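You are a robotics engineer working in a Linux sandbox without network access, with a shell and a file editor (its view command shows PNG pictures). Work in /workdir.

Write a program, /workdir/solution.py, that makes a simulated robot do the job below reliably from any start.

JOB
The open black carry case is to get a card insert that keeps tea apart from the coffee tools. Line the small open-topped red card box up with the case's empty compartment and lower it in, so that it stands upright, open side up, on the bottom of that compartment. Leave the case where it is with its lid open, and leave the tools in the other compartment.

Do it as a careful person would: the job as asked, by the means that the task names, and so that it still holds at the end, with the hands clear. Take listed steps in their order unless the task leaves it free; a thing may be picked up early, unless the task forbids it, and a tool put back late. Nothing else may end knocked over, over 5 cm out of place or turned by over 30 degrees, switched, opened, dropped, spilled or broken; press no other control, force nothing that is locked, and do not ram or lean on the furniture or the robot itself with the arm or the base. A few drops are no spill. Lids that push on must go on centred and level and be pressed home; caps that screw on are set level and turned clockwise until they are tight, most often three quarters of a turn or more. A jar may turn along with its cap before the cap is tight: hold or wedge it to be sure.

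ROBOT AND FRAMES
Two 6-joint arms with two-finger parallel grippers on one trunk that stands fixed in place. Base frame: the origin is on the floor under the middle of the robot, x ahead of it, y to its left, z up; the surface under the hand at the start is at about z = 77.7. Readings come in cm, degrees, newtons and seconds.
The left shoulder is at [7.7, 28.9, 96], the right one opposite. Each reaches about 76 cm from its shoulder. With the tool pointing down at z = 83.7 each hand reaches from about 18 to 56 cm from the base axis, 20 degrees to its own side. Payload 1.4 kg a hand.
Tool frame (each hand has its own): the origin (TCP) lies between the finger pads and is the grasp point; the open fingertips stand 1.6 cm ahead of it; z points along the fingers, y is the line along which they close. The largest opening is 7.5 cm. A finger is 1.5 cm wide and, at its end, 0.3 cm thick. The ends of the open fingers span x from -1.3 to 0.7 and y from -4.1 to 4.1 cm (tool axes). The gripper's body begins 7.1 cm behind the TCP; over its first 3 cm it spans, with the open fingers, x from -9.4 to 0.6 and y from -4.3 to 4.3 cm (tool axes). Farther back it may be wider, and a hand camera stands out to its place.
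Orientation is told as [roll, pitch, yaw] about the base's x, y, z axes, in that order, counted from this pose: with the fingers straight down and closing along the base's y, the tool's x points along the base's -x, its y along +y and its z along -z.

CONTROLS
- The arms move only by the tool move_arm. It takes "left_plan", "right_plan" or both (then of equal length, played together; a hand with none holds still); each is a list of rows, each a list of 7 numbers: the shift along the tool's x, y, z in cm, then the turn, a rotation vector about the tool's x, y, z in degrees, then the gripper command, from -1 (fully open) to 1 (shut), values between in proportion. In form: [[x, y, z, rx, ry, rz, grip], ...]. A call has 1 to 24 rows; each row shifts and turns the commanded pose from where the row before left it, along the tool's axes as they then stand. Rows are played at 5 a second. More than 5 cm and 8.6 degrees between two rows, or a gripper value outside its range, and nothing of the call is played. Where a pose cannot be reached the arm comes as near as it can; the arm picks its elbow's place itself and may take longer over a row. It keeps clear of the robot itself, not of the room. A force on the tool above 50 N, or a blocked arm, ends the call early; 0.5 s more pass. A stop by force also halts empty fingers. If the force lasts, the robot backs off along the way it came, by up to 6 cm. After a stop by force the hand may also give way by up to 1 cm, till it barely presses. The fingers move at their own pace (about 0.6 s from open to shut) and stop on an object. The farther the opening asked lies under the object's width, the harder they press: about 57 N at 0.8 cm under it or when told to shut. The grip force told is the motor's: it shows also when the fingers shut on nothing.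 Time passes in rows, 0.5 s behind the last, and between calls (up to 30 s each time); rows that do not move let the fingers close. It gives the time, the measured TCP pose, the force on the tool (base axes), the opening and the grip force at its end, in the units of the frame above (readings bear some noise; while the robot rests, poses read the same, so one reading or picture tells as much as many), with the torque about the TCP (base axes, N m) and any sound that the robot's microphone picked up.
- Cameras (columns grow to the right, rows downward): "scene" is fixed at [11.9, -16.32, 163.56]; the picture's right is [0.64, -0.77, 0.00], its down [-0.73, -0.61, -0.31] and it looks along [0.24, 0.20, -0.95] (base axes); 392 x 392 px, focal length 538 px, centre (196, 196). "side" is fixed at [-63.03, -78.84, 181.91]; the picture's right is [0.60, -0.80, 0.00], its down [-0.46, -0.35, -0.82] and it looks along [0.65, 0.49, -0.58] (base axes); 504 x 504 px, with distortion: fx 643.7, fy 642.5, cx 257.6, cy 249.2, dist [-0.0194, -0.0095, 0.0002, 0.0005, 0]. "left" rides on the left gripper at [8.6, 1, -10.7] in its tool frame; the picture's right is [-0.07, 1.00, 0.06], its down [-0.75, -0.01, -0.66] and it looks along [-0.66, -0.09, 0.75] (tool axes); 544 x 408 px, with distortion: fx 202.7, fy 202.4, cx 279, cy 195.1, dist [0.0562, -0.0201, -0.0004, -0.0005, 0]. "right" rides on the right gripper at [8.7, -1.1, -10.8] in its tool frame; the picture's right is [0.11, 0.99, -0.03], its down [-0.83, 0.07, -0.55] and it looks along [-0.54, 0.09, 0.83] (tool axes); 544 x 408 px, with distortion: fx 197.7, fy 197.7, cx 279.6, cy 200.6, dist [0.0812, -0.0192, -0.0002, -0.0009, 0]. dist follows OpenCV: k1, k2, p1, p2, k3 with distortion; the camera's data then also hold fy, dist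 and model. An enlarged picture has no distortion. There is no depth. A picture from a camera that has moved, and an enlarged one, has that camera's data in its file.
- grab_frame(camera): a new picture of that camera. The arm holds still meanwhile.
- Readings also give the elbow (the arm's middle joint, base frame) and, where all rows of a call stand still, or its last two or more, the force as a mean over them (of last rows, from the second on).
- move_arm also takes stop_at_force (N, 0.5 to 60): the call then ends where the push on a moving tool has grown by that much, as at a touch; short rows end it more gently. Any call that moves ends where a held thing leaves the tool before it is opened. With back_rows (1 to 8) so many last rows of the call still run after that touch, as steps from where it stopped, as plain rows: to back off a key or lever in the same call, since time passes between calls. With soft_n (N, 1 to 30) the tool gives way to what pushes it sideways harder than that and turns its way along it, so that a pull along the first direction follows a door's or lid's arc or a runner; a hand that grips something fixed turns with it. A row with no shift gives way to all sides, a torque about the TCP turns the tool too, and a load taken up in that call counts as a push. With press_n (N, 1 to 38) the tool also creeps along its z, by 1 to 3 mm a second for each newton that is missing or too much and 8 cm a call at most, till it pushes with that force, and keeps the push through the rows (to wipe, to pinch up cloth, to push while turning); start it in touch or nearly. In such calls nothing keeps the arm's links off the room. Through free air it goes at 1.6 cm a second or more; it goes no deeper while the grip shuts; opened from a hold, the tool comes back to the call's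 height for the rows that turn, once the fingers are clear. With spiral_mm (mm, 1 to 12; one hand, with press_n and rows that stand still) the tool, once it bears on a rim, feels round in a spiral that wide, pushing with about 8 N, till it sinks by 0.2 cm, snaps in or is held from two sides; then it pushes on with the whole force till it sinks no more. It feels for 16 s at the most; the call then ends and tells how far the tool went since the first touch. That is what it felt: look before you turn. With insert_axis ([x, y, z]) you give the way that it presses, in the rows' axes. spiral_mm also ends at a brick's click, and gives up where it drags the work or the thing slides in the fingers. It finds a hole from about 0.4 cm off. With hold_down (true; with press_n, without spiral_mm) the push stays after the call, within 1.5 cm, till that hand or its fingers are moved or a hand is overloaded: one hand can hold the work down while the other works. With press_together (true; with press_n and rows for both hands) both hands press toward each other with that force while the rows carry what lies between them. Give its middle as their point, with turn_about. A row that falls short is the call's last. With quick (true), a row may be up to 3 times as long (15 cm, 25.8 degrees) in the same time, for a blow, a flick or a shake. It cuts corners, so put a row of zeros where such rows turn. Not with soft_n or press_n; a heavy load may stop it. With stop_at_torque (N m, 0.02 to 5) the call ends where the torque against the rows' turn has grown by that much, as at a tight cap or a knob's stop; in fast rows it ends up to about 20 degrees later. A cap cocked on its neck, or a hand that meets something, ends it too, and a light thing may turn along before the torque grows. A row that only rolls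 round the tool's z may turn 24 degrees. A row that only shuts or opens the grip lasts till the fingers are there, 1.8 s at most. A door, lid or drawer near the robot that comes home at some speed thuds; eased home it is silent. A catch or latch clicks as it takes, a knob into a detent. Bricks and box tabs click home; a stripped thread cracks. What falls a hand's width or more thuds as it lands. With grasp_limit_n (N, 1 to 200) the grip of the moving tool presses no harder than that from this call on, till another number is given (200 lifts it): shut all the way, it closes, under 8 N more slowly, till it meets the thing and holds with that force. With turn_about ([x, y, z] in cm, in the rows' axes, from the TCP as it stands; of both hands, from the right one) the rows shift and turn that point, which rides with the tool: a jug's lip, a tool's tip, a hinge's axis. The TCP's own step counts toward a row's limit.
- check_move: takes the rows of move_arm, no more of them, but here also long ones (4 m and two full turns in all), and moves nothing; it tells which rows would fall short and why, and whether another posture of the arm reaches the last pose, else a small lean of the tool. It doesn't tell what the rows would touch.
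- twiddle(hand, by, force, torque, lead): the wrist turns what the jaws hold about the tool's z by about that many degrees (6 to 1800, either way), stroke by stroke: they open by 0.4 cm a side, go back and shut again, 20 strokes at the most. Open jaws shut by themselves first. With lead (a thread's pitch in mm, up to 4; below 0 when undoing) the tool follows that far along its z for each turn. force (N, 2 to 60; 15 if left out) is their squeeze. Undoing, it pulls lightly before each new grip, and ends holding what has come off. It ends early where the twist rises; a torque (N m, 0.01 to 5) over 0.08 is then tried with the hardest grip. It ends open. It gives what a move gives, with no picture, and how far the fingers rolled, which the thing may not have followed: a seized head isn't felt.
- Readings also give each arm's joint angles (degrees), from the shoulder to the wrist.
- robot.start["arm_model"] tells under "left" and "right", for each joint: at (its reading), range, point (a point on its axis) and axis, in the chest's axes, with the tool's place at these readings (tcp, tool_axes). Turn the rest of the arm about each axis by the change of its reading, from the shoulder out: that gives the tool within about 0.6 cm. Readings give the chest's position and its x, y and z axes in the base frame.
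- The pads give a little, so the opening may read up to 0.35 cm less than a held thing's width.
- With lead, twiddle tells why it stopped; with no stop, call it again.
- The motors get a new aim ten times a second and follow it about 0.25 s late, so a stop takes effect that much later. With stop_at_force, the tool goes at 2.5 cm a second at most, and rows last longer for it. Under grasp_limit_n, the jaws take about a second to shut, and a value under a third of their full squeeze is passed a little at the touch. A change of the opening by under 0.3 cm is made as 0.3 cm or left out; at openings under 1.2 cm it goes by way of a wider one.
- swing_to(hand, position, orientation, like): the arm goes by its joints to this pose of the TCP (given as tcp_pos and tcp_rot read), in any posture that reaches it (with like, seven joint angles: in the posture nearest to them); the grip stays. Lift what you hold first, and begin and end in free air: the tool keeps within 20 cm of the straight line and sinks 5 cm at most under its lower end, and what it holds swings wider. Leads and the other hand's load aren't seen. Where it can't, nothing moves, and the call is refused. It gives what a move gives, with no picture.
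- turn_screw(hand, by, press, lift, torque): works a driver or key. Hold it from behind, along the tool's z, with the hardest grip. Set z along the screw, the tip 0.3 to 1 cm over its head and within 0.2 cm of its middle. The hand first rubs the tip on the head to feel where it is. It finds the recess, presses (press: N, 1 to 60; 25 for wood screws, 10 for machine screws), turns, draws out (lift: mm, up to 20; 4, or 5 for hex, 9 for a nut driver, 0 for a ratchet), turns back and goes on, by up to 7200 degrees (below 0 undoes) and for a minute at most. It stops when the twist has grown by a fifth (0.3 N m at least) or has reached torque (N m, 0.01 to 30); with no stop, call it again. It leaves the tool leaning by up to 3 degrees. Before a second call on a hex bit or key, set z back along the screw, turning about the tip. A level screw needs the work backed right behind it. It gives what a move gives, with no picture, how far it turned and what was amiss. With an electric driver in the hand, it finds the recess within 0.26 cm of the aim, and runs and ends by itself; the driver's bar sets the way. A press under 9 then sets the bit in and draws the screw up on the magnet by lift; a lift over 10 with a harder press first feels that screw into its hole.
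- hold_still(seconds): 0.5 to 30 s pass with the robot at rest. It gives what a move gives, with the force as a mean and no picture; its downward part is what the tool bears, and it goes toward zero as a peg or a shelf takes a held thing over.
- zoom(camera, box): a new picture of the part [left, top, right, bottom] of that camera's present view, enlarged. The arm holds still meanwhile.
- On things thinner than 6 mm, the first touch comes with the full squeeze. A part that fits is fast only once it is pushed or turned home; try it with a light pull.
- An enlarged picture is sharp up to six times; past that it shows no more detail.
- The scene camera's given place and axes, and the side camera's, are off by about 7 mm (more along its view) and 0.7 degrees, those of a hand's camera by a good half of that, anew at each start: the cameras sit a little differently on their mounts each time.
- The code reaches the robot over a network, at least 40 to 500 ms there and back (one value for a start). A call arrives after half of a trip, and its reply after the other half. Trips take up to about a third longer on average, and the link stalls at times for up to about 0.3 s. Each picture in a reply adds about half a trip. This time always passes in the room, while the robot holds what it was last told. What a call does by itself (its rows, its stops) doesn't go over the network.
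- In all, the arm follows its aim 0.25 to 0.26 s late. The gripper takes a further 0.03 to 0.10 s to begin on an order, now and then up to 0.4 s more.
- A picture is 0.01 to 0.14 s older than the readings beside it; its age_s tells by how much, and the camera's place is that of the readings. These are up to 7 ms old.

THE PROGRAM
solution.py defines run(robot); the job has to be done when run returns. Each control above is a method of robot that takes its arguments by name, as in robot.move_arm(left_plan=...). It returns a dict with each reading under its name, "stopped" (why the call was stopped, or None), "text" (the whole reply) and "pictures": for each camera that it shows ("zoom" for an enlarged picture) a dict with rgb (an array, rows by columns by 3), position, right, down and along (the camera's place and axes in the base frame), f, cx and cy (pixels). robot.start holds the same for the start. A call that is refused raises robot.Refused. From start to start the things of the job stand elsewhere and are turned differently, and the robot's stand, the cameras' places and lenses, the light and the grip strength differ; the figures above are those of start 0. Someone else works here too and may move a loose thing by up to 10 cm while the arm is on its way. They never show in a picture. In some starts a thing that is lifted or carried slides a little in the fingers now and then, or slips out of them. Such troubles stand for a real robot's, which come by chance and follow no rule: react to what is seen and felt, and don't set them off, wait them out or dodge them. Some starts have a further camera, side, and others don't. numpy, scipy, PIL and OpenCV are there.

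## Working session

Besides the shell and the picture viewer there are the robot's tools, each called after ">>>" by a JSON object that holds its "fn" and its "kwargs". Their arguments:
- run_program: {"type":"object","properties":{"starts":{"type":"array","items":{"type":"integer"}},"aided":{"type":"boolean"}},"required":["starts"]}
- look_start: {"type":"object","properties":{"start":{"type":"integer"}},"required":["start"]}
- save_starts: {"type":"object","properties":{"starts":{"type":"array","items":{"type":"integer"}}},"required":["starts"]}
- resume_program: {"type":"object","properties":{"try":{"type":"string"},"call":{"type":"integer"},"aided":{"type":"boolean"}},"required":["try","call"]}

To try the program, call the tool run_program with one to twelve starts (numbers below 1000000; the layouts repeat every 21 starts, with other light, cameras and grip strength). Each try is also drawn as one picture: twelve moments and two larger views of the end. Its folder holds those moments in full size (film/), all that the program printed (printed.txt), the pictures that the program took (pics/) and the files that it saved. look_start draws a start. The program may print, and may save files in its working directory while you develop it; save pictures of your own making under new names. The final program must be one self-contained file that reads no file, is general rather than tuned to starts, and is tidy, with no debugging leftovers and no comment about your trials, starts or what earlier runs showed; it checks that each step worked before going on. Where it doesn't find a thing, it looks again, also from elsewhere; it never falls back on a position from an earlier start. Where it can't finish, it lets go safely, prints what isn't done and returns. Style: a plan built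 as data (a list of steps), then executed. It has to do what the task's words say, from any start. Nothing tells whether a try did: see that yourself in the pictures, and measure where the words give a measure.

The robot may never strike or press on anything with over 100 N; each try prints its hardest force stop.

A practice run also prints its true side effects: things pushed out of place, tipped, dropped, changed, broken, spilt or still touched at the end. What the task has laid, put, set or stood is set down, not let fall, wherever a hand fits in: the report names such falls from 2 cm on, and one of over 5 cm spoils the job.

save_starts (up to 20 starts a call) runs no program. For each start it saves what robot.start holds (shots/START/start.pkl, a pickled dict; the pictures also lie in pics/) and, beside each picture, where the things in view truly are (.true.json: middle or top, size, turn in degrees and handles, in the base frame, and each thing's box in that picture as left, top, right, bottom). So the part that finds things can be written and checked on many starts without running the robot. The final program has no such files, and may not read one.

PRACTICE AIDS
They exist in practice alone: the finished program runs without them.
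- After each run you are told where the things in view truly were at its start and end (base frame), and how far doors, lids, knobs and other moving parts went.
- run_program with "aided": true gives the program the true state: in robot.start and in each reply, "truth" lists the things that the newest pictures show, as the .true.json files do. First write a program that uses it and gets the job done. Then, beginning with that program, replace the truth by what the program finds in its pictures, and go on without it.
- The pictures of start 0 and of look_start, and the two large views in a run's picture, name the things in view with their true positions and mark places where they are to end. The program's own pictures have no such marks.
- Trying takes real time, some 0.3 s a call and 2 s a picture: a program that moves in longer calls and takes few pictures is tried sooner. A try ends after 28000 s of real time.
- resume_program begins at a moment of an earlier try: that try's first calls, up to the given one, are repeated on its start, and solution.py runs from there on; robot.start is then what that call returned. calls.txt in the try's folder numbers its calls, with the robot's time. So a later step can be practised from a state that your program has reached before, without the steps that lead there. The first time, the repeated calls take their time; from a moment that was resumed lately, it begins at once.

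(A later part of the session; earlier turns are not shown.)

View /workdir/runs/009_start43/film.png

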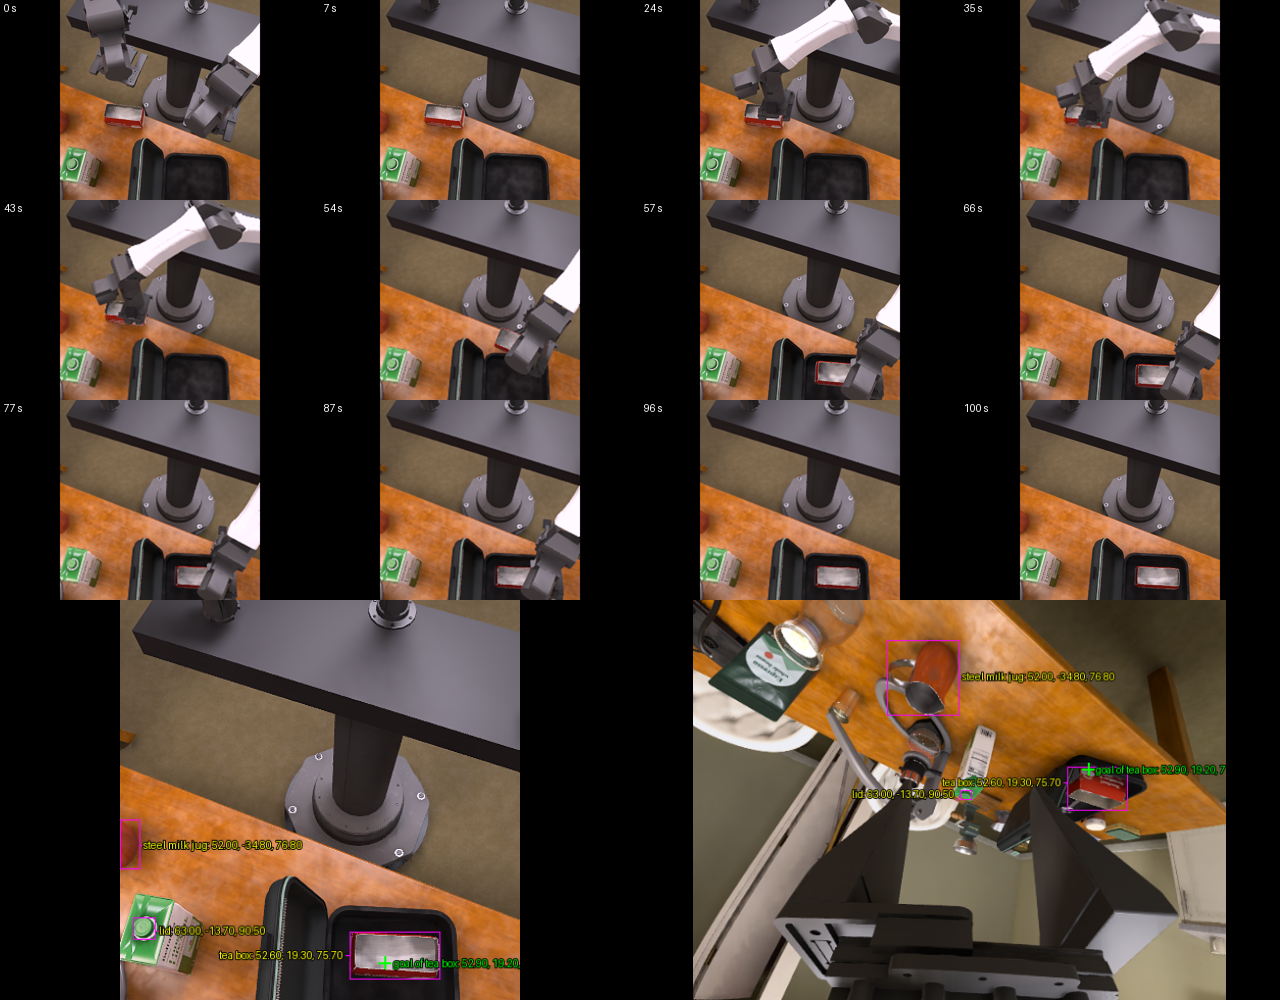

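```bash
cd /workdir && cat build.sh && wc -l src/*.py && cat src/a_geom.py src/b_room.py
```

```text
#!/bin/sh
# ./build.sh [dev]: concatenates src/ into solution.py (dev adds the logging shim)
cd /workdir && cat src/[a-z]_*.py > solution.py
[ "$1" = dev ] && cat dev/shim.py >> solution.py
python -c "import ast;ast.parse(open('solution.py').read())" && wc -l solution.py
  178 src/a_geom.py
  262 src/b_room.py
  421 src/c_vision.py
  110 src/d_motion.py
  278 src/e_job.py
 1249 total
"""Put the red card box into the empty compartment of the open carry case.

Box and case are found by fitting their shapes to the camera pictures. One hand
pinches a wall of the box, carries it round the lid, lines it up with the
compartment by sight and sets it down. Lengths are in cm; a pose is a 4 x 4 matrix.
"""
from copy import copy
from dataclasses import dataclass
from typing import NamedTuple

import cv2
import numpy as np
from scipy import ndimage, optimize
from scipy.spatial import ConvexHull
from scipy.spatial.transform import Rotation

UP = np.array([0.0, 0.0, 1.0])
HANDS = ("left", "right")


# ---------------------------------------------------------------- poses

def turn(axis, degrees):
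    """Rotation about the x (0), y (1) or z (2) axis; takes arrays of angles."""
    angle = np.radians(np.asarray(degrees, float))
    pose = np.broadcast_to(np.eye(4), angle.shape + (4, 4)).copy()
    i, j = (axis + 1) % 3, (axis + 2) % 3
    pose[..., i, i] = pose[..., j, j] = np.cos(angle)
    pose[..., j, i] = np.sin(angle)
    pose[..., i, j] = -np.sin(angle)
    return pose


def shift(vector):
    vector = np.asarray(vector, float)
    pose = np.broadcast_to(np.eye(4), vector.shape[:-1] + (4, 4)).copy()
    pose[..., :3, 3] = vector
    return pose


def scale(factor):
    pose = np.eye(4) * np.asarray(factor)[..., None, None]
    pose[..., 3, 3] = 1
    return pose


def nudge(six):
    """Pose from a shift and a rotation vector in degrees."""
    pose = shift(six[..., :3])
    pose[..., :3, :3] = Rotation.from_rotvec(six[..., 3:], degrees=True).as_matrix()
    return pose


def as_six(pose):
    return np.r_[pose[:3, 3], Rotation.from_matrix(pose[:3, :3]).as_rotvec(degrees=True)]


inv = np.linalg.inv


def place(pose, points):
    """Points given in a pose's frame, in the frame that the pose is given in."""
    return points @ np.swapaxes(pose[..., :3, :3], -1, -2) + pose[..., None, :3, 3]


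def length(vectors):
    return np.sqrt(np.einsum("...i,...i->...", vectors, vectors))


def unit(vectors):
    return vectors / np.maximum(length(vectors), 1e-9)[..., None]


def yaw_of(pose):
    return np.degrees(np.arctan2(pose[..., 1, 0], pose[..., 0, 0]))


def tilt_of(pose):
    return np.degrees(np.arccos(np.clip(pose[..., 2, 2], -1, 1)))


def wrap(degrees, period=360.0):
    return (degrees + period / 2) % period - period / 2


def grid(*axes):
    return np.stack(np.meshgrid(*axes, indexing="ij"), -1).reshape(-1, len(axes)).astype(float)


# ---------------------------------------------------------------- arm

# Balls (x, y, z, radius) in the tool's frame; a finger's y counts from its pad.
FINGER_BALLS = [(-0.3, 0.1, 0.6, 1.0), (-0.7, 0.6, -2.4, 1.4), (-1.2, 1.0, -5.4, 2.0),
                (-4.4, 1.1, -6.0, 1.8), (-7.6, 1.1, -6.6, 1.7)]
HAND_BALLS = [(x, y, -8.6, 2.3) for x in (-1.5, -7.3) for y in (-2.3, 2.3)] + [
    (-4.4, 0, -11.0, 3.3), (-4.4, 0, -14.0, 3.3), (-8.0, 0, -10.8, 2.0), (1.5, 0, -11.4, 1.4), (5.0, 0, -11.4, 1.4)]


class Arm:
    """Kinematics of one arm. A posture is [swivel, shoulder, elbow, wrist pitch,
    wrist yaw, roll] in degrees as the motors read them, counted alike for both arms;
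    the joints truly stand `error` beyond that."""

    def __init__(self, hand, start):
        model = start["arm_model"][hand]
        points = np.array(model["point"]) + start["chest position"]
        tcp = np.array(model["tcp"]) + start["chest position"]
        roll_axis = np.array(model["axis"][6])
        wrist = points[6] + roll_axis * ((points[5] - points[6]) @ roll_axis)
        upper, fore = points[3] - points[1], points[4] - points[3]
        self.side = 1 if hand == "left" else -1
        self.foot = np.r_[points[0][:2], points[1][2]]
        self.links = [length(v) for v in (points[1] - self.foot, upper, fore, wrist - points[4])]
        self.wrist = np.array(model["tool_axes"]) @ (wrist - tcp)
        self.camera = np.array(model["tool_axes"]) @ (start["pictures"][hand]["position"] - tcp)
        crook = np.degrees(np.arccos(unit(upper) @ unit(fore))) - model["at"][3]
        ranges = np.array(model["range"])[[0, 1, 3, 4, 5, 6]]
        ranges[0] = np.sort(-self.side * ranges[0])
        ranges += np.array([0, 0, crook, -crook, -90, 0])[:, None]
        ranges[2, 0] = 15.0
        ranges[4] = np.clip(ranges[4], -75, 75)
        self.low, self.high = ranges.T
        self.error = np.zeros(6)

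    def forward(self, q):
        """The tool's pose, and the places of shoulder, elbow and both wrist joints."""
        q = q + self.error
        swivel = np.radians(q[..., 0])
        ahead = np.stack([np.cos(swivel), np.sin(swivel), 0 * swivel], -1)
        pitch = np.cumsum(q[..., 1:4], -1)
        joints = [self.foot + self.links[0] * ahead]
        for k in range(3):
            angle = np.radians(pitch[..., k, None])
            joints.append(joints[-1] + self.links[k + 1] * (np.sin(angle) * ahead + np.cos(angle) * UP))
        tool = turn(2, q[..., 0]) @ turn(1, pitch[..., 2]) @ turn(0, q[..., 4]) @ turn(2, q[..., 5])
        tool[..., :3, 3] = joints[-1] - tool[..., :3, :3] @ self.wrist
        return tool, np.stack(joints, -2)

    def inverse(self, tool):
        """The posture for a tool pose, and how many degrees it has to spare."""
        wrist = tool[..., :3, 3] + tool[..., :3, :3] @ self.wrist - self.foot
        swivel = np.degrees(np.arctan2(wrist[..., 1], wrist[..., 0]))
        rest = turn(2, -swivel) @ tool
        pitch = np.arctan2(rest[..., 0, 2], rest[..., 2, 2]) % (2 * np.pi)
        yaw = -np.arcsin(np.clip(rest[..., 1, 2], -1, 1))
        roll = np.arctan2(rest[..., 1, 0], rest[..., 1, 1])
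        offset, upper, fore, last = self.links
        out = length(wrist[..., :2]) - offset - last * np.sin(pitch)
        rise = wrist[..., 2] - last * np.cos(pitch)
        span = np.hypot(out, rise)
        elbow = np.arccos(np.clip((span ** 2 - upper ** 2 - fore ** 2) / (2 * upper * fore), -1, 1))
        shoulder = np.arctan2(out, rise) - np.arctan2(fore * np.sin(elbow), upper + fore * np.cos(elbow))
        q = np.stack([swivel, *np.degrees([shoulder, elbow, pitch - shoulder - elbow, yaw, roll])], -1) - self.error
        return q, self.spare(q) - 3 * np.maximum(span - upper - fore, 0)

    def spare(self, q):
        return np.minimum(q - self.low, self.high - q).min(-1)

    def balls(self, q, opening, load=None):
        """Centres and radii of balls that cover fingers, hand and arm, in that order,
        and last the load (balls in the tool's frame)."""
        fingers = [(x, side * (opening / 2 + y), z, r) for x, y, z, r in FINGER_BALLS for side in (-1, 1)]
        hand = np.array(fingers + HAND_BALLS + [(*(self.camera + (0.6, 0, -0.8)), 1.9)])
        tool, joints = self.forward(q)
        shoulder, elbow, knuckle, wrist = np.moveaxis(joints, -2, 0)
        across = turn(2, q[..., 0])[..., :3, 1]
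        fore = unit(knuckle - elbow)
        crook = elbow + 5.8 * np.cross(fore, across) + 1.4 * fore
        motor = wrist + 5.6 * np.cross(unit(wrist - knuckle), across)
        arm = [(motor, 3.4), (wrist, 3.6), ((wrist + knuckle) / 2, 4.2), (knuckle, 4.2)]
        arm += [(crook + (knuckle - crook) * t, 3.2) for t in np.linspace(0, 0.84, 6)]
        arm += [(shoulder + (elbow - shoulder) * t, 3.9) for t in (0.25, 0.5, 0.75, 1)]
        centres = [place(tool, hand[:, :3]), np.stack([centre for centre, _ in arm], -2)]
        radii = [hand[:, 3], [radius for _, radius in arm]]
        if load is not None:
            centres.append(place(tool, load[:, :3]))
            radii.append(load[:, 3])
        return np.concatenate(centres, -2), np.concatenate(radii)


# ---------------------------------------------------------------- things

# Proportions of the things; their size and the table's height are measured at each start.
# Box frame: middle of its bottom, x along its length.
# Case frame: middle of its bottom, x along the hinge, y toward the hinge.
BOX_HALF_LENGTH, BOX_HALF_WIDTH, BOX_HEIGHT = 7.0, 3.3, 7.8
FLAP_LEAN = 8.0
CASE_HALF, CASE_CORNER, CASE_WALL = np.array([15.5, 10.5]), 3.8, 1.3
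CASE_HEIGHT, CASE_FLOOR, CASE_CONTENTS, LID_DEPTH = 5.1, 0.8, 4.4, 3.6
COMPARTMENT_MIDDLE = 7.6
BOX_CORNERS = grid((-BOX_HALF_LENGTH, BOX_HALF_LENGTH), (-BOX_HALF_WIDTH, BOX_HALF_WIDTH), (0, BOX_HEIGHT))
BOX_BALLS = np.vstack([grid((-6.3, 0, 6.3), (-2.6, 2.6), (0.8, 7.0), (1.0,)), grid((-3.4, 3.4), (0,), (3.9,), (3.9,))])


@dataclass
class Case:
    pose: np.ndarray
    size: float
    lid_angle: float = 105.0

    @property
    def table(self):
        return self.pose[2, 3]

    def seat(self, side, offset=0.0):
        """Pose of the box standing in one compartment, shifted along the hinge."""
        return self.pose @ shift([side * COMPARTMENT_MIDDLE * self.size + offset, 0, CASE_FLOOR * self.size]) @ turn(2, 90)


def lid_frame(angle):
    """Middle of the lid's rim in the case's frame, with z into the lid."""
    hinge = np.array([0, CASE_HALF[1] + 0.1, CASE_HEIGHT + 0.1])
    return shift(hinge) @ turn(0, -angle) @ shift([0, -hinge[1], 0])


# ---------------------------------------------------------------- clearance

def outline_distance(points, half, corner=0.0):
    """Signed distance in x and y from a rectangle with round corners."""
    x, y = (np.abs(points[..., k]) - half[k] + corner for k in (0, 1))
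    return np.hypot(np.maximum(x, 0), np.maximum(y, 0)) + np.minimum(np.maximum(x, y), 0) - corner


def prism_distance(sideways, z, low, high):
    upward = np.maximum(low - z, z - high)
    return np.hypot(np.maximum(sideways, 0), np.maximum(upward, 0)) + np.minimum(np.maximum(sideways, upward), 0)


class Room:
    """What an arm has to keep clear of. Away from the box, the case and the ground
    between them and the robot, the table is taken to be full of tall things."""
    CLUTTER_HEIGHT = 24.0
    MAP_ORIGIN, MAP_SIZE = np.array([-30.0, -110.0]), (160, 220)

    def __init__(self, case, box_places, other_arm=None):
        self.case, self.other_arm = case, other_arm
        angles = np.linspace(0, 2 * np.pi, 24)
        ring = 11.5 * np.c_[np.cos(angles), np.sin(angles)]
        round_case = place(case.pose, grid((-19, 19), (-14, 19), (0,)) * case.size)[:, :2]
        outline = np.vstack([round_case, [(6, -42), (6, 42)]] + [spot[:2] + ring for spot in box_places])
        free = np.zeros(self.MAP_SIZE, np.uint8)
        cv2.fillConvexPoly(free, cv2.convexHull(np.int32(np.round(outline - self.MAP_ORIGIN)[:, ::-1])), 1)
        free[:int(26 - self.MAP_ORIGIN[0])] = 1
        self.free = ndimage.gaussian_filter(
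            ndimage.distance_transform_edt(free) - ndimage.distance_transform_edt(1 - free), 1)

    def gaps(self, centres, radii, box=None):
        """For each ball, its gap to the lid, to low things, to the robot and to the clutter."""
        size = self.case.size
        local = place(inv(self.case.pose), centres) / size
        edge = outline_distance(local, CASE_HALF, CASE_CORNER)
        wall = np.abs(edge + CASE_WALL / 2) - CASE_WALL / 2
        height = local[..., 2]
        low = np.minimum(prism_distance(wall, height, -9, CASE_HEIGHT), prism_distance(edge, height, -9, CASE_CONTENTS))
        low = np.minimum(low, height)
        if box is not None:
            inside = place(inv(box), centres) / size
            edge = outline_distance(inside, (BOX_HALF_LENGTH, BOX_HALF_WIDTH))
            low = np.minimum(low, prism_distance(edge, inside[..., 2], 0, BOX_HEIGHT))

        local = place(inv(lid_frame(self.case.lid_angle)), local)
        edge = outline_distance(local, CASE_HALF + 0.2, CASE_CORNER)
        wall = np.abs(edge + CASE_WALL / 2) - CASE_WALL / 2
        lid = np.minimum(prism_distance(wall, local[..., 2], 0, LID_DEPTH),
                         prism_distance(edge, local[..., 2], LID_DEPTH - 1.2, LID_DEPTH))
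        lid = np.minimum(lid, length(local - (0, CASE_HALF[1] + 0.8, 1.2)) - 1.5)

        robot = prism_distance(outline_distance(centres, (15.5, 45)), centres[..., 2], 78, 87)
        robot = np.minimum(robot, length(centres[..., :2] - (-6, 0)) - 5)
        if self.other_arm is not None:
            others, other_radii = self.other_arm
            squares = (centres ** 2).sum(-1)[..., None] + (others ** 2).sum(-1) - 2 * centres @ others.T
            robot = np.minimum(robot, (np.sqrt(np.abs(squares)) - other_radii).min(-1))

        cells = np.moveaxis(centres[..., :2] - self.MAP_ORIGIN, -1, 0)
        aside = ndimage.map_coordinates(self.free, cells, order=1, mode="nearest")
        clutter = prism_distance(aside, height * size, -99, self.CLUTTER_HEIGHT * size)
        return lid * size - radii, low * size - radii, robot - radii, clutter - radii


def lack(have, want):
    return np.maximum(want - have, 0) ** 2


# ---------------------------------------------------------------- grasps

PINCH_DEPTH = 0.8       # of the TCP under the rim
PICK_OPENING, RELEASE_OPENING = 4.0, 2.4
HOVER = 7.0             # of the hand over the grasp, and of the box over its seat
FINGERTIPS, FINGERS = 4, 2 * len(FINGER_BALLS)


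@dataclass
class Grasp:
    """A way to move the box: the hand, its pose in the box's frame, and the box's
    pose before and after (the box looks the same turned by half a turn)."""
    hand: str
    tool: np.ndarray
    source: np.ndarray
    target: np.ndarray
    cost: float


def pinches(size):
    """Tool poses that pinch a wall of the box, leaning in that wall's plane, and how poor each is."""
    poses, costs = [], []
    for lean in range(-15, 56, 5):
        depth = PINCH_DEPTH + 0.4 * np.sin(np.radians(abs(lean)))
        for side in (-1, 1):
            for heading, half, along, cost in ((90, BOX_HALF_LENGTH, 0, 0.0), (0, BOX_HALF_WIDTH, 0, 1.0),
                                               (0, BOX_HALF_WIDTH, -2.5, 3.0)):
                sunk = depth - (0.02 * max(lean - 25, 0) if heading else 0)
                spot = [along - 0.3 + 0.01 * lean, side * (half - 0.5) * size, BOX_HEIGHT * size - sunk]
                poses.append(turn(2, heading) @ shift(spot) @ turn(0, side * FLAP_LEAN) @ turn(1, 180 - lean))
                costs.append(cost + ((lean - 5) / 20) ** 2 + lack(40, lean) / 80)
    return np.array(poses), np.array(costs)


def station_cost(arm, room, boxes, tools, opening):
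    """How awkward it is to hold the box by these tool poses, at these poses and over them."""
    total = 0.0
    for height in (0.0, HOVER):
        q, spare = arm.inverse(shift(height * UP) @ boxes @ tools)
        cost = np.full(spare.shape, np.inf)
        reached = spare > 1
        lid, low, robot, clutter = room.gaps(*arm.balls(q[reached], opening))
        lid, low = lid[..., FINGERTIPS:].min(-1, initial=99), low[..., FINGERTIPS:].min(-1, initial=99)
        cost[reached] = (0.4 * lack(lid, 5) + 4 * lack(lid, 2) + 1.5 * lack(low, 2) + 20 * lack(low, 0.5)
                         + lack(robot.min(-1, initial=99), 4) + 0.1 * lack(clutter.min(-1, initial=99), 1)
                         + 0.04 * lack(spare[reached], 10) + 0.002 * lack(q[reached][..., 2], 45))
        total = total + cost
    return total


def either_way(poses):
    poses = np.reshape(poses, (-1, 4, 4))
    return np.concatenate([poses, poses @ turn(2, 180)])


def choose_grasp(arms, room, box, seats, seat_costs, stopovers):
    """The best grasp that takes the box to one of the seats or, where that is much
    more awkward than two moves, to a stopover on the table."""
    tools, tool_costs = pinches(room.case.size)
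    sources, seats = either_way(box), either_way(seats)
    pick, put = {}, {}
    for hand, arm in arms.items():
        pick[hand] = station_cost(arm, room, sources[:, None], tools, PICK_OPENING) + tool_costs / 2
        put[hand] = station_cost(arm, room, seats[:, None], tools, RELEASE_OPENING) + tool_costs / 2
        put[hand] += np.tile(seat_costs, 2)[:, None]

    def best(targets, costs):
        options = []
        for hand in arms:
            total = pick[hand].min(0) + costs[hand]
            target, tool = np.unravel_index(total.argmin(), total.shape)
            options.append(Grasp(hand, tools[tool], sources[pick[hand][:, tool].argmin()], targets[target], total.min()))
        return min(options, key=lambda grasp: grasp.cost)

    direct = best(seats, put)
    if direct.cost < 12 or not len(stopovers):
        return direct
    spots = either_way(stopovers)
    there = {hand: station_cost(arm, room, spots[:, None], tools, PICK_OPENING) + tool_costs / 2
             for hand, arm in arms.items()}
    onward = np.min([(there[hand] + put[hand].min(0)).min(1) for hand in arms], 0).reshape(2, -1).min(0)
    onward = np.tile(onward + 8 + 0.3 * length(stopovers[:, :3, 3] - box[:3, 3]), 2)
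    relay = best(spots, {hand: there[hand] + onward[:, None] for hand in arms})
    return min(direct, relay, key=lambda grasp: grasp.cost)


def stopovers_near(room, spot):
    """Poses on the table near a spot where the box has stood, no nearer to the table's front."""
    size = room.case.size
    cells = grid((0, 2, 4, 7), (-3, 0, 3, 6, 9), np.arange(0, 180, 15))
    poses = shift(np.c_[cells[:, :2] + spot[:2], np.full(len(cells), room.case.table)]) @ turn(2, cells[:, 2])
    centres = place(poses, BOX_BALLS[:, :3] * size)
    lid, _, _, clutter = room.gaps(centres, BOX_BALLS[:, 3])
    tray = outline_distance(place(inv(room.case.pose), centres), CASE_HALF * size, CASE_CORNER) - BOX_BALLS[:, 3]
    return poses[(np.minimum(lid, tray).min(-1) > 2.5) & (clutter.min(-1) > 0)]


# ---------------------------------------------------------------- paths

JOINT_REACH = np.radians([45.0, 40.0, 35.0, 22.0, 17.0, 12.0])     # cm per degree


def resample(path, count):
    run = np.r_[0, np.cumsum(length(np.diff(path, axis=0) * JOINT_REACH) + 1e-6)]
    return np.stack([np.interp(np.linspace(0, run[-1], count), run, joint) for joint in np.transpose(path)], -1)


def plan_path(arm, room, start, goal, opening, box=None, held=None):
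    """Postures from start to goal that keep clear of the room and of a standing box.
    A held box (its pose in the tool's frame) is kept low and upright.
    Also gives the smallest gap on the way, beyond what the ends have."""
    count, stiffness = 28, 0.15
    load = None
    if held is not None:
        load = np.c_[place(held, BOX_BALLS[:, :3] * room.case.size), BOX_BALLS[:, 3]]

    def trouble(q):
        lid, low, robot, clutter = room.gaps(*arm.balls(q, opening, load), box)
        cost = (0.5 * lack(lid, 4.5) + 3 * lack(lid, 2) + lack(low, 3) + 3 * lack(low, 1.5)
                + lack(robot, 4) + 0.1 * lack(clutter, 1)).sum(-1)
        cost += 0.2 * (lack(q - arm.low, 7) + lack(arm.high - q, 7)).sum(-1)
        if held is not None:
            pose = arm.forward(q)[0] @ held
            cost += 0.02 * lack(5, tilt_of(pose)) + 0.1 * (pose[..., 2, 3] - room.case.table)
        return cost

    def total(flat):
        inner = flat.reshape(-1, 6) / JOINT_REACH
        steps = np.diff(np.vstack([start, inner, goal]), axis=0) * JOINT_REACH
        costs = trouble(inner[:, None] + np.vstack([np.zeros(6), np.diag(0.01 / JOINT_REACH)]))
        slope = (costs[:, 1:] - costs[:, :1]) / 0.01 + 2 * stiffness * (steps[:-1] - steps[1:])
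        return costs[:, 0].sum() + stiffness * (steps ** 2).sum(), slope.ravel()

    def narrowest(path):
        gaps = np.min(room.gaps(*arm.balls(resample(path, 120), opening, load), box)[:3], (0, 2))
        return gaps.min() + max(2 - min(gaps[0], gaps[-1]), 0) if arm.spare(path[1:-1]).min() > -1 else -np.inf

    random = np.random.default_rng(0)
    share = random.uniform(0.15, 0.85, (1500, 1))
    tools = shift(random.normal(0, 10, (1500, 3)) + 4 * UP) @ arm.forward(start + share * (goal - start))[0]
    detours, spare = arm.inverse(tools)
    usable = np.flatnonzero((spare > 3) & (trouble(detours) < 25))
    drafts = [resample([start, goal], count)]
    for pair in random.choice(usable, (160, 2)) if len(usable) else []:
        drafts.append(resample([start, *detours[pair[np.argsort(share[pair, 0])]], goal], count))
    drafts = np.array(drafts)
    ranks = trouble(drafts).sum(-1) + stiffness * ((np.diff(drafts, axis=1) * JOINT_REACH) ** 2).sum((1, 2))
    results = []
    for draft in drafts[np.argsort(ranks)[:5]]:
        found = optimize.minimize(total, (draft[1:-1] * JOINT_REACH).ravel(), jac=True, method="L-BFGS-B",
                                  options={"maxiter": 70})
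        path = np.vstack([start, found.x.reshape(-1, 6) / JOINT_REACH, goal])
        results.append((path, narrowest(path)))
        if results[-1][1] > 1.8:
            break
    return max(results, key=lambda result: result[1])
```

```bash
cd /workdir && cat src/c_vision.py
```

```text
# ---------------------------------------------------------------- shapes

BLACK, RED, PRINTED, OPENING = range(4)      # what lies on the inner side of an edge
SURENESS = np.array([1.0, 0.5, 0.1, 1.0])     # that such an edge stands out


def ring(half, corner, height):
    """Points round a level rectangle with round corners."""
    angles = np.radians([0, 30, 60, 90] if corner else [0])
    quarter = np.asarray(half) - corner + corner * np.c_[np.cos(angles), np.sin(angles)]
    return [(x * a, y * b, height) for x, y in quarter for a in (-1, 1) for b in (-1, 1)]


class Shell:
    """A convex body through the given rings, open at the first, with points along its edges.
    `kinds` are those of the edges at its mouth, its sides and its foot."""

    def __init__(self, rings, kinds, spacing):
        corners = np.vstack([ring(*sizes) for sizes in rings])
        hull = ConvexHull(corners)
        is_mouth = (np.abs(corners[hull.simplices, 2] - corners[0, 2]) < 1e-6).all(1)
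        points, steps, faces = [], [], []
        for face, neighbours in enumerate(hull.neighbors):
            for k, other in enumerate(neighbours):
                if face < other and length(hull.equations[face] - hull.equations[other]) > 1e-4:
                    a, b = corners[np.delete(hull.simplices[face], k)]
                    count = int(length(b - a) / spacing) + 1
                    points += list(a + (b - a) * (np.arange(count)[:, None] + 0.5) / count)
                    steps += [(b - a) / count] * count
                    faces += [(face, other)] * count
        self.points, self.steps = np.array(points), np.array(steps)
        self.normals = hull.equations[np.array(faces), :3]
        self.at_mouth = is_mouth[np.array(faces)]
        self.kinds = np.select([self.at_mouth, np.isclose(self.points[:, 2:], corners[-1, 2])], kinds[::2], kinds[1])
        self.planes, first = np.unique(hull.equations.round(4), axis=0, return_index=True)
        self.mouth = is_mouth[first].argmax()

    def outline(self, eye):
        """The edges that show from a place in the body's frame."""
        rays = unit(eye - self.points)
        slant = np.einsum("nfi,ni->nf", self.normals, rays) - 0.06 * (self.kinds == OPENING)
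        facing = slant > 0
        crease = facing.all(1) & (self.kinds == OPENING).any(1)
        shown = np.flatnonzero(crease | (facing[:, 0] != facing[:, 1]))
        side = (facing * (1 + self.at_mouth))[shown].argmax(1)
        inner, outer, kinds = self.normals[shown, side], self.normals[shown, 1 - side], self.kinds[shown, side]
        across = np.cross(self.steps[shown], rays[shown])
        beyond = outer - inner * (outer * inner).sum(1, keepdims=True)
        outward = unit(across) * np.sign((across * beyond).sum(1, keepdims=True))
        # Seen from low down, the far rim has the room behind it rather than the table.
        weight = np.where((kinds == OPENING) & ~crease[shown], np.minimum(slant[shown, side] / 0.3, 1), 1)
        return Outline(self.points[shown], outward, unit(self.steps[shown]), weight * length(across), kinds)

    def hides(self, points, eye, also_behind=False):
        """Which of the points the body covers, or else stands behind."""
        heights = points @ self.planes[:, :3].T + self.planes[:, 3] - 0.3
        slopes = (eye - points) @ self.planes[:, :3].T + 1e-9
        leaves = np.where(slopes > 0, -heights / slopes, np.inf)
        enters = np.where(slopes < 0, -heights / slopes, -np.inf).max(1)
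        if also_behind:
            return enters < np.minimum(leaves.min(1), 1)
        through_mouth = (enters < 0) & (leaves.argmin(1) == self.mouth)
        return (np.maximum(enters, 0) < np.minimum(leaves.min(1), 1)) & ~through_mouth


class Outline(NamedTuple):
    points: np.ndarray
    outward: np.ndarray
    along: np.ndarray
    lengths: np.ndarray
    kinds: np.ndarray

    def only(self, chosen):
        return Outline(*(column[chosen] for column in self))


SHELLS = {
    "tray": Shell([((15.5, 10.6), 3.25, 5.1), ((15.05, 10.05), 2.85, 1.2), ((14.05, 9.3), 2.3, 0.0)], [BLACK] * 3, 2.5),
    "lid": Shell([((15.5, 10.6), 3.3, 0.0), ((15.05, 10.15), 3.0, 2.35), ((14.15, 8.9), 2.4, 3.35)], [BLACK] * 3, 2.5),
    "box": Shell([((6.28, 2.62), 0, 8.15), ((6.8, 3.2), 0, 4.5), ((6.8, 3.2), 0, 0.0)], [OPENING, RED, PRINTED], 1.0),
}
PARTS = {"case": ("tray", "lid"), "box": ("box",)}


# ---------------------------------------------------------------- pictures

class View:
    """One picture, with its camera's data and the arms as they stood."""

    def __init__(self, camera, picture, body):
        self.camera = camera
        self.pose = np.eye(4)
        self.pose[:3] = np.transpose([picture[key] for key in ("right", "down", "along", "position")])
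        self.focal = np.array([picture["f"], picture.get("fy", picture["f"])], np.float32)
        self.centre = np.array([picture["cx"], picture["cy"]], np.float32)
        self.bulge = np.array(picture.get("dist", (0, 0))[:2], np.float32)
        self.rgb = cv2.GaussianBlur(np.asarray(picture["rgb"], np.float32), (0, 0), 0.7)
        self.size = np.array(self.rgb.shape[1::-1])
        red, green, blue = np.moveaxis(np.log(self.rgb + 15), -1, 0)
        warmth, crimson = red - 0.67 * green - 0.33 * blue, red - green - 0.4 * np.maximum(green - blue, 0)
        self.colours = np.stack([red, warmth, crimson], -1)
        self.postures = {hand: body.posture(hand) for hand in HANDS}
        self.balls = {hand: body.models[hand].balls(body.posture(hand), body.width(hand)) for hand in HANDS}

    def pixels(self, points):
        """Where points in the camera's frame show, and whether that is in the picture."""
        x, y, z = np.moveaxis(points, -1, 0)
        near = 1 / np.maximum(z, 0.1)
        squared = np.minimum((x * x + y * y) * near * near, 3)
        near *= 1 + squared * (self.bulge[0] + squared * self.bulge[1])
        column, row = x * near * self.focal[0] + self.centre[0], y * near * self.focal[1] + self.centre[1]
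        return column, row, (z > 2) & (column > 1) & (row > 1) & (column < self.size[0] - 1) & (row < self.size[1] - 1)

    def read(self, image, points):
        column, row, inside = self.pixels(points.astype(np.float32))
        flat = (-1, np.prod(column.shape[1:]))
        values = cv2.remap(image, column.reshape(flat) - 0.5, row.reshape(flat) - 0.5, cv2.INTER_LINEAR,
                           borderMode=cv2.BORDER_REPLICATE)
        return values.reshape(column.shape + (3,)), inside


def contrast(inner, outer, kinds):
    """How well the colours on both sides of an edge suit its kind, from -1 to 1."""
    light, warmth, crimson = np.moveaxis(outer - inner, -1, 0)
    on_black = np.maximum(-light / 0.35 - 1.3 - np.maximum(4 * outer[..., 1] - 1.2, 0), 0)
    less_red = np.maximum(-crimson, -warmth) / 0.22
    strength = np.choose(kinds, [(light + warmth) / 0.6, on_black + less_red, on_black, on_black + warmth / 0.25])
    return np.tanh(strength * np.abs(strength))


def evidence(view, outline, poses, reach, samples=3):
    """For each pose in the camera's frame, the length of outline that has a fitting edge
    within reach, less a share of the length that has none."""
    if not len(outline.points):
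        return np.zeros(len(poses))
    offsets = reach * (np.arange(samples) + 0.75) / samples * np.array([[-1], [1]])
    points = (outline.points + offsets[..., None, None] * outline.outward).astype(np.float32)
    colours, inside = view.read(view.colours, place(poses.astype(np.float32), points.reshape(-1, 3)))
    colours, inside = colours.reshape(-1, *points.shape), inside.reshape(-1, *points.shape[:-1])
    fit = np.maximum(contrast(colours[:, 0], colours[:, 1], outline.kinds), -0.5) - 0.25 * SURENESS[outline.kinds]
    return (fit * inside[:, 0] * inside[:, 1]).mean(1) @ outline.lengths


@dataclass
class Edges:
    """Points of a part, each with the plane through the camera in which it was seen."""
    view: View
    part: str
    points: np.ndarray
    planes: np.ndarray
    spread: np.ndarray      # in radians
    lengths: np.ndarray
    sureness: np.ndarray
    strength: np.ndarray


def find_edges(view, part, outline, pose, reach):
    """Looks across the outline, up to `reach` cm either way, for the edge in the picture."""
    points = place(pose, outline.points)
    outward, along = outline.outward @ pose[:3, :3].T, outline.along @ pose[:3, :3].T
    pixel = length(points) / view.focal[0]
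    step = np.maximum(reach / 10, 0.5 * pixel)
    line = points[:, None] + (np.arange(-15, 16) * step[:, None])[..., None] * outward[:, None]
    colours, inside = view.read(view.colours, line)
    colours = ndimage.uniform_filter1d(colours, 3, axis=1)
    fit = np.maximum(contrast(colours[:, :-8], colours[:, 8:], outline.kinds[:, None]), 0) * inside[:, 8:] * inside[:, :-8]
    rgb = view.read(view.rgb, line)[0]
    sharpness = np.sqrt(length(rgb[:, 5:-3] - rgb[:, 3:-5]))
    best = 1 + (fit * sharpness * np.exp(-(np.arange(-11, 12) / 12) ** 2))[:, 1:-1].argmax(1)
    rows = np.arange(len(points))
    before, peak, after = (sharpness[rows, best + k] for k in (-1, 0, 1))
    between = np.clip(0.5 * (after - before) / np.maximum(2 * peak - before - after, 1e-6), -0.7, 0.7)
    seen = points + ((best - 11 + between) * step)[:, None] * outward
    spread = np.hypot(np.where(outline.kinds == BLACK, 0.13, 0.08), 0.5 * pixel) / length(points)
    return Edges(view, part, outline.points, unit(np.cross(seen, along)), spread, outline.lengths,
                 SURENESS[outline.kinds], fit[rows, best])


# ---------------------------------------------------------------- estimate

# Layout of the estimated values. Joint and camera errors are against the readings.
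CASE_SPOT, TABLE, SIZE, LID_ANGLE, BOX_SIZE, BOX_POSE = [0, 1, 2], 3, 4, 5, 6, np.arange(7, 13)
SPOT = {"case": CASE_SPOT, "box": BOX_POSE[[0, 1, 5]]}
SEARCH_REACH = {"case": 2.8, "box": 1.5}
JOINT_ERROR = {"left": np.arange(13, 19), "right": np.arange(19, 25)}
CAMERA_ERROR = {"left": np.arange(25, 31), "right": np.arange(31, 37), "scene": np.arange(37, 43)}
JOINT_DOUBT = np.array([1.0, 1.0, 1.5, 2.5, 2.5, 2.5])


@dataclass
class Match:
    x: np.ndarray
    covariance: np.ndarray
    edges: list
    expected: float     # length of outline that should show
    seen: float         # length of outline that does
    surprise: float

    @property
    def merit(self):
        return self.seen - 0.45 * self.expected - 0.25 * self.surprise - 1


class Estimate:
    """Where case, box, hands and cameras truly are, with the covariance of it all."""

    def __init__(self, models):
        self.models = models
        self.x, doubt = np.zeros(43), np.zeros(43)
        self.x[[TABLE, SIZE, LID_ANGLE, BOX_SIZE]] = 75, 1, 105, 1
        doubt[:13] = [30, 30, 90, 6, 0.07, 5, 0.02] + [1] * 6
        for hand in HANDS:
            doubt[JOINT_ERROR[hand]] = JOINT_DOUBT
            doubt[CAMERA_ERROR[hand]] = 0.25, 0.25, 0.35, 0.3, 0.3, 0.3
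        doubt[CAMERA_ERROR["scene"]] = 0.5, 0.5, 0.9, 0.5, 0.5, 0.5
        self.covariance = np.diag(doubt ** 2)
        self.covariance[TABLE, SIZE] = self.covariance[SIZE, TABLE] = 0.95 * doubt[TABLE] * doubt[SIZE]
        self.known, self.holder, self.hold = set(), None, np.eye(4)

    def copy(self):
        twin = copy(self)
        twin.x, twin.covariance, twin.known = self.x.copy(), self.covariance.copy(), set(self.known)
        return twin

    def assume(self, values, guess, doubt):
        self.x[values] = guess
        self.covariance[values] = self.covariance[:, values] = 0
        self.loosen(values, doubt)

    def loosen(self, values, doubt):
        self.covariance[values, values] += np.square(doubt)

    def tool(self, hand, postures, x):
        return self.models[hand].forward(postures[hand] + x[..., JOINT_ERROR[hand]])[0]

    def correction(self, hand, postures, x):
        return self.tool(hand, postures, x) @ inv(self.models[hand].forward(postures[hand])[0])

    def camera(self, view, x):
        pose = view.pose @ nudge(x[..., CAMERA_ERROR[view.camera]])
        return self.correction(view.camera, view.postures, x) @ pose if view.camera in HANDS else pose

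    def pose(self, part, postures, x):
        """Pose and size of a part."""
        table, size = shift(x[..., TABLE, None] * UP), x[..., SIZE]
        if part == "box":
            six = x[..., BOX_POSE]
            base = self.tool(self.holder, postures, x) if self.holder else table
            turned = turn(2, six[..., 5]) @ turn(1, six[..., 4]) @ turn(0, six[..., 3])
            return base @ shift(six[..., :3]) @ turned @ self.hold, size * x[..., BOX_SIZE]
        tray = table @ shift(x[..., CASE_SPOT] * (1, 1, 0)) @ turn(2, x[..., CASE_SPOT[2]])
        return (tray if part == "tray" else tray @ scale(size) @ lid_frame(x[..., LID_ANGLE]) @ scale(1 / size)), size

    def seen_from(self, view, part, x, camera=None):
        """Takes a part's points to the camera's frame."""
        pose, size = self.pose(part, view.postures, x)
        return inv(self.camera(view, x) if camera is None else camera) @ pose @ scale(size)

    def outline(self, view, part, x, screens=None):
        """The part's outline, as far as the given parts, or else all that is known, don't hide it."""
        pose = self.seen_from(view, part, x)
        outline = SHELLS[part].outline(inv(pose)[:3, 3])
        points = place(pose, outline.points)
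        hidden = np.zeros(len(points), bool) if screens else self.arms_hide(view, points, x, part != "box")
        for other in screens or [name for thing in self.known for name in PARTS[thing]]:
            if other != part:
                back = inv(self.seen_from(view, other, x))
                hidden |= SHELLS[other].hides(place(back, points), back[:3, 3], "box" not in (part, other))
        return outline.only(~hidden)

    def arms_hide(self, view, points, x, also_behind):
        hidden = np.zeros(len(points), bool)
        for hand, (centres, radii) in view.balls.items():
            centres = place(inv(self.camera(view, x)) @ self.correction(hand, view.postures, x), centres)
            ahead = unit(points) @ centres.T
            crossed = (length(centres) ** 2 - ahead ** 2 < radii ** 2) & (ahead > radii)
            hidden |= (crossed & (also_behind | (ahead - radii / 2 < length(points)[:, None]))).any(1)
        return hidden

    def align(self, view, thing):
        """The likely values that best lay the thing's outline on the picture."""
        random = np.random.default_rng(0)
        root = np.linalg.cholesky(self.covariance)
        probe = self.x + np.vstack([np.zeros(len(root)), 0.01 * root.T])
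        rays = np.hstack([unit(place(self.seen_from(view, part, probe), SHELLS[part].points[::6])) for part in PARTS[thing]])
        distance = length(self.seen_from(view, PARTS[thing][0], self.x)[:3, 3])
        modes, sway, _ = np.linalg.svd((rays[1:] - rays[0]).reshape(len(root), -1), full_matrices=False)
        modes, sway = (root @ modes[:, :7]).T, sway[:7] * 100 * distance / np.sqrt(rays.shape[1])
        trials, reach = random.normal(0, 1.3, (900, 7)), np.clip(0.6 * sway[0], 0.5, SEARCH_REACH[thing])
        best = trials[0] = np.zeros(7)
        while True:
            x = self.x + trials @ modes
            camera = self.camera(view, x)
            score = sum(evidence(view, self.outline(view, part, self.x + best @ modes),
                                 self.seen_from(view, part, x, camera), reach, 2) for part in PARTS[thing])
            elite = trials[np.argsort(0.5 * (trials ** 2).sum(1) - score)[:20]]
            best = elite[0]
            if reach < 0.55:
                return self.x + best @ modes
            reach *= 0.75
            parents = elite[random.integers(0, 20, (3, 300))]
            noise = random.normal(0, 1, (300, 7)) * np.minimum(0.25 * reach / sway, 0.5)
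            trials = np.vstack([elite, parents[0] + 0.5 * (parents[1] - parents[2]) + noise])

    def misses(self, edges, x):
        rays = unit(place(self.seen_from(edges.view, edges.part, x), edges.points))
        return (rays * edges.planes).sum(-1) / edges.spread

    def solve(self, all_edges, x, tolerance):
        """Values and covariance that agree best with this estimate and with the edges."""
        prior = inv(self.covariance)
        for _ in range(3):
            probe = x + np.vstack([np.zeros(len(x)), 1e-4 * np.eye(len(x))])
            curvature, slope = prior.copy(), prior @ (x - self.x)
            for edges in all_edges:
                misses = self.misses(edges, probe)
                rates = (misses[1:] - misses[0]) / 1e-4
                weights = 0.15 * edges.lengths * edges.strength / (1 + (misses[0] / tolerance) ** 2) ** 2
                curvature += (rates * weights) @ rates.T
                slope += (rates * weights) @ misses[0]
            x = x - np.linalg.solve(curvature, slope)
        return x, inv(curvature)

    def match(self, view, thing):
        """Fits the thing to the picture, without taking the result over."""
        x = self.align(view, thing)
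        for reach, tolerance in ((0.9, 8), (0.6, 5), (0.4, 3.5)):
            found = []
            for part in PARTS[thing]:
                outline, pose = self.outline(view, part, x), self.seen_from(view, part, x)
                outline = outline.only(view.pixels(place(pose, outline.points))[2])
                if len(outline.points):
                    found.append(find_edges(view, part, outline, pose, reach))
            x, covariance = self.solve(found, x, tolerance)
        expected = sum(edges.lengths @ edges.sureness for edges in found)
        seen = sum((edges.lengths * edges.sureness * edges.strength)[np.abs(self.misses(edges, x)) < 2].sum() for edges in found)
        surprise = (x - self.x) @ np.linalg.solve(self.covariance, x - self.x)
        return Match(x, covariance, found, expected, seen, surprise)

    def observe(self, views, things):
        """Takes over what the pictures show of the things, the surest first.
        Gives the merit of what was seen, and of what was missed, for each thing."""
        before, taken = self.copy(), []
        seen, missed = dict.fromkeys(things, 0.0), dict.fromkeys(things, 0.0)
        pairs = [(view, thing) for view in views for thing in things]
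        while pairs:
            matches = [self.match(*pair) for pair in pairs]
            best = np.argmax([match.merit for match in matches])
            if matches[best].merit < 0:
                for (_, thing), match in zip(pairs, matches):
                    missed[thing] += match.expected - match.seen
                break
            taken += matches[best].edges
            self.x, self.covariance = before.solve(taken, matches[best].x, 3.5)
            seen[pairs.pop(best)[1]] += matches[best].merit
        return seen, missed

    def candidates(self, view, thing, spots):
        """The most promising of many spots (x, y, yaw) for the thing in one picture."""
        bigger = self.covariance[SIZE] / np.sqrt(self.covariance[SIZE, SIZE])
        steps = (-1.0, 0.0, 1.0) if bigger[SIZE] > 0.03 else (0.0,)
        x = np.vstack([np.tile(self.x + step * bigger, (len(spots), 1)) for step in steps])
        x[:, SPOT[thing]] = spots = np.tile(spots, (len(steps), 1))
        poses = {part: self.seen_from(view, part, x, self.camera(view, self.x)) for part in PARTS[thing]}
        first = poses[PARTS[thing][0]]
        bearings = np.round(3 * unit(np.einsum("nij,ni->nj", first[:, :3, :3], first[:, :3, 3]))) @ (1, 8, 64)
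        score = np.zeros(len(x))
        for bearing in np.unique(bearings):
            alike = np.flatnonzero(bearings == bearing)
            for part in PARTS[thing]:
                outline = self.outline(view, part, x[alike[len(alike) // 2]], PARTS[thing])
                score[alike] += evidence(view, outline.only(np.s_[::2]), poses[part][alike], SEARCH_REACH[thing], 2)
        found = []
        for _ in range(4):
            found.append(spots[score.argmax()])
            score[(length(spots[:, :2] - found[-1][:2]) < 5) & (np.abs(wrap(spots[:, 2] - found[-1][2])) < 30)] = -np.inf
        return found

    def search(self, views, thing):
        """Looks for the thing all over the table. Gives the estimate with it, and its merit."""
        step, yaws = (3.0, np.arange(0, 360, 12)) if thing == "case" else (1.5, np.arange(0, 180, 15))
        spots = grid(np.arange(24, 80, step), np.arange(-48, 48, step), yaws)
        trials = []
        for view in views:
            for spot in self.candidates(view, thing, spots):
                trial = self.copy()
                trial.known.add(thing)
                trial.assume(SPOT[thing], spot, (step, step, 8))
                match = trial.match(view, thing)
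                trial.assume(SPOT[thing], match.x[SPOT[thing]], (3, 3, 8))
                trials.append((match.merit, trial))
        trials = [trial for _, trial in sorted(trials, key=lambda entry: -entry[0])[:4]]
        merits = [trial.observe(views, [thing])[0][thing] for trial in trials]
        return trials[np.argmax(merits)], max(merits)

    def shine(self, view, side):
        """The share of a compartment that is much brighter than its lining, as the tools are."""
        spots = grid(side * COMPARTMENT_MIDDLE + np.arange(-5.5, 5.6, 0.4), np.arange(-7.5, 7.6, 0.4), (CASE_FLOOR + 1,))
        points = place(self.seen_from(view, "tray", self.x), spots)
        colours, shown = view.read(view.colours, points[None])
        shown = shown[0] & ~self.arms_hide(view, points, self.x, True)
        for part in SHELLS:
            back = inv(self.seen_from(view, part, self.x))
            shown &= ~SHELLS[part].hides(place(back, points), back[:3, 3])
        light = colours[0, shown, 0]
        return (light > np.median(light) + 0.7).sum() / len(spots) if shown.any() else 0.0

    def forget_box(self):
        self.known.discard("box")
        self.holder, self.hold = None, np.eye(4)
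        self.assume(BOX_POSE, 0, (1, 1, 0.15, 0.5, 0.5, 1))

    def fix_box_to(self, hand, hold):
        self.holder, self.hold = hand, hold
        self.assume(BOX_POSE, 0, (0.4, 0.6, 0.4, 3, 5, 3))

    def stand_box(self, pose, height):
        self.holder, self.hold = None, np.eye(4)
        self.assume(BOX_POSE, [*pose[:2, 3], height - self.x[TABLE], 0, 0, yaw_of(pose)], (0.8, 0.8, 0.5, 3, 3, 4))
```

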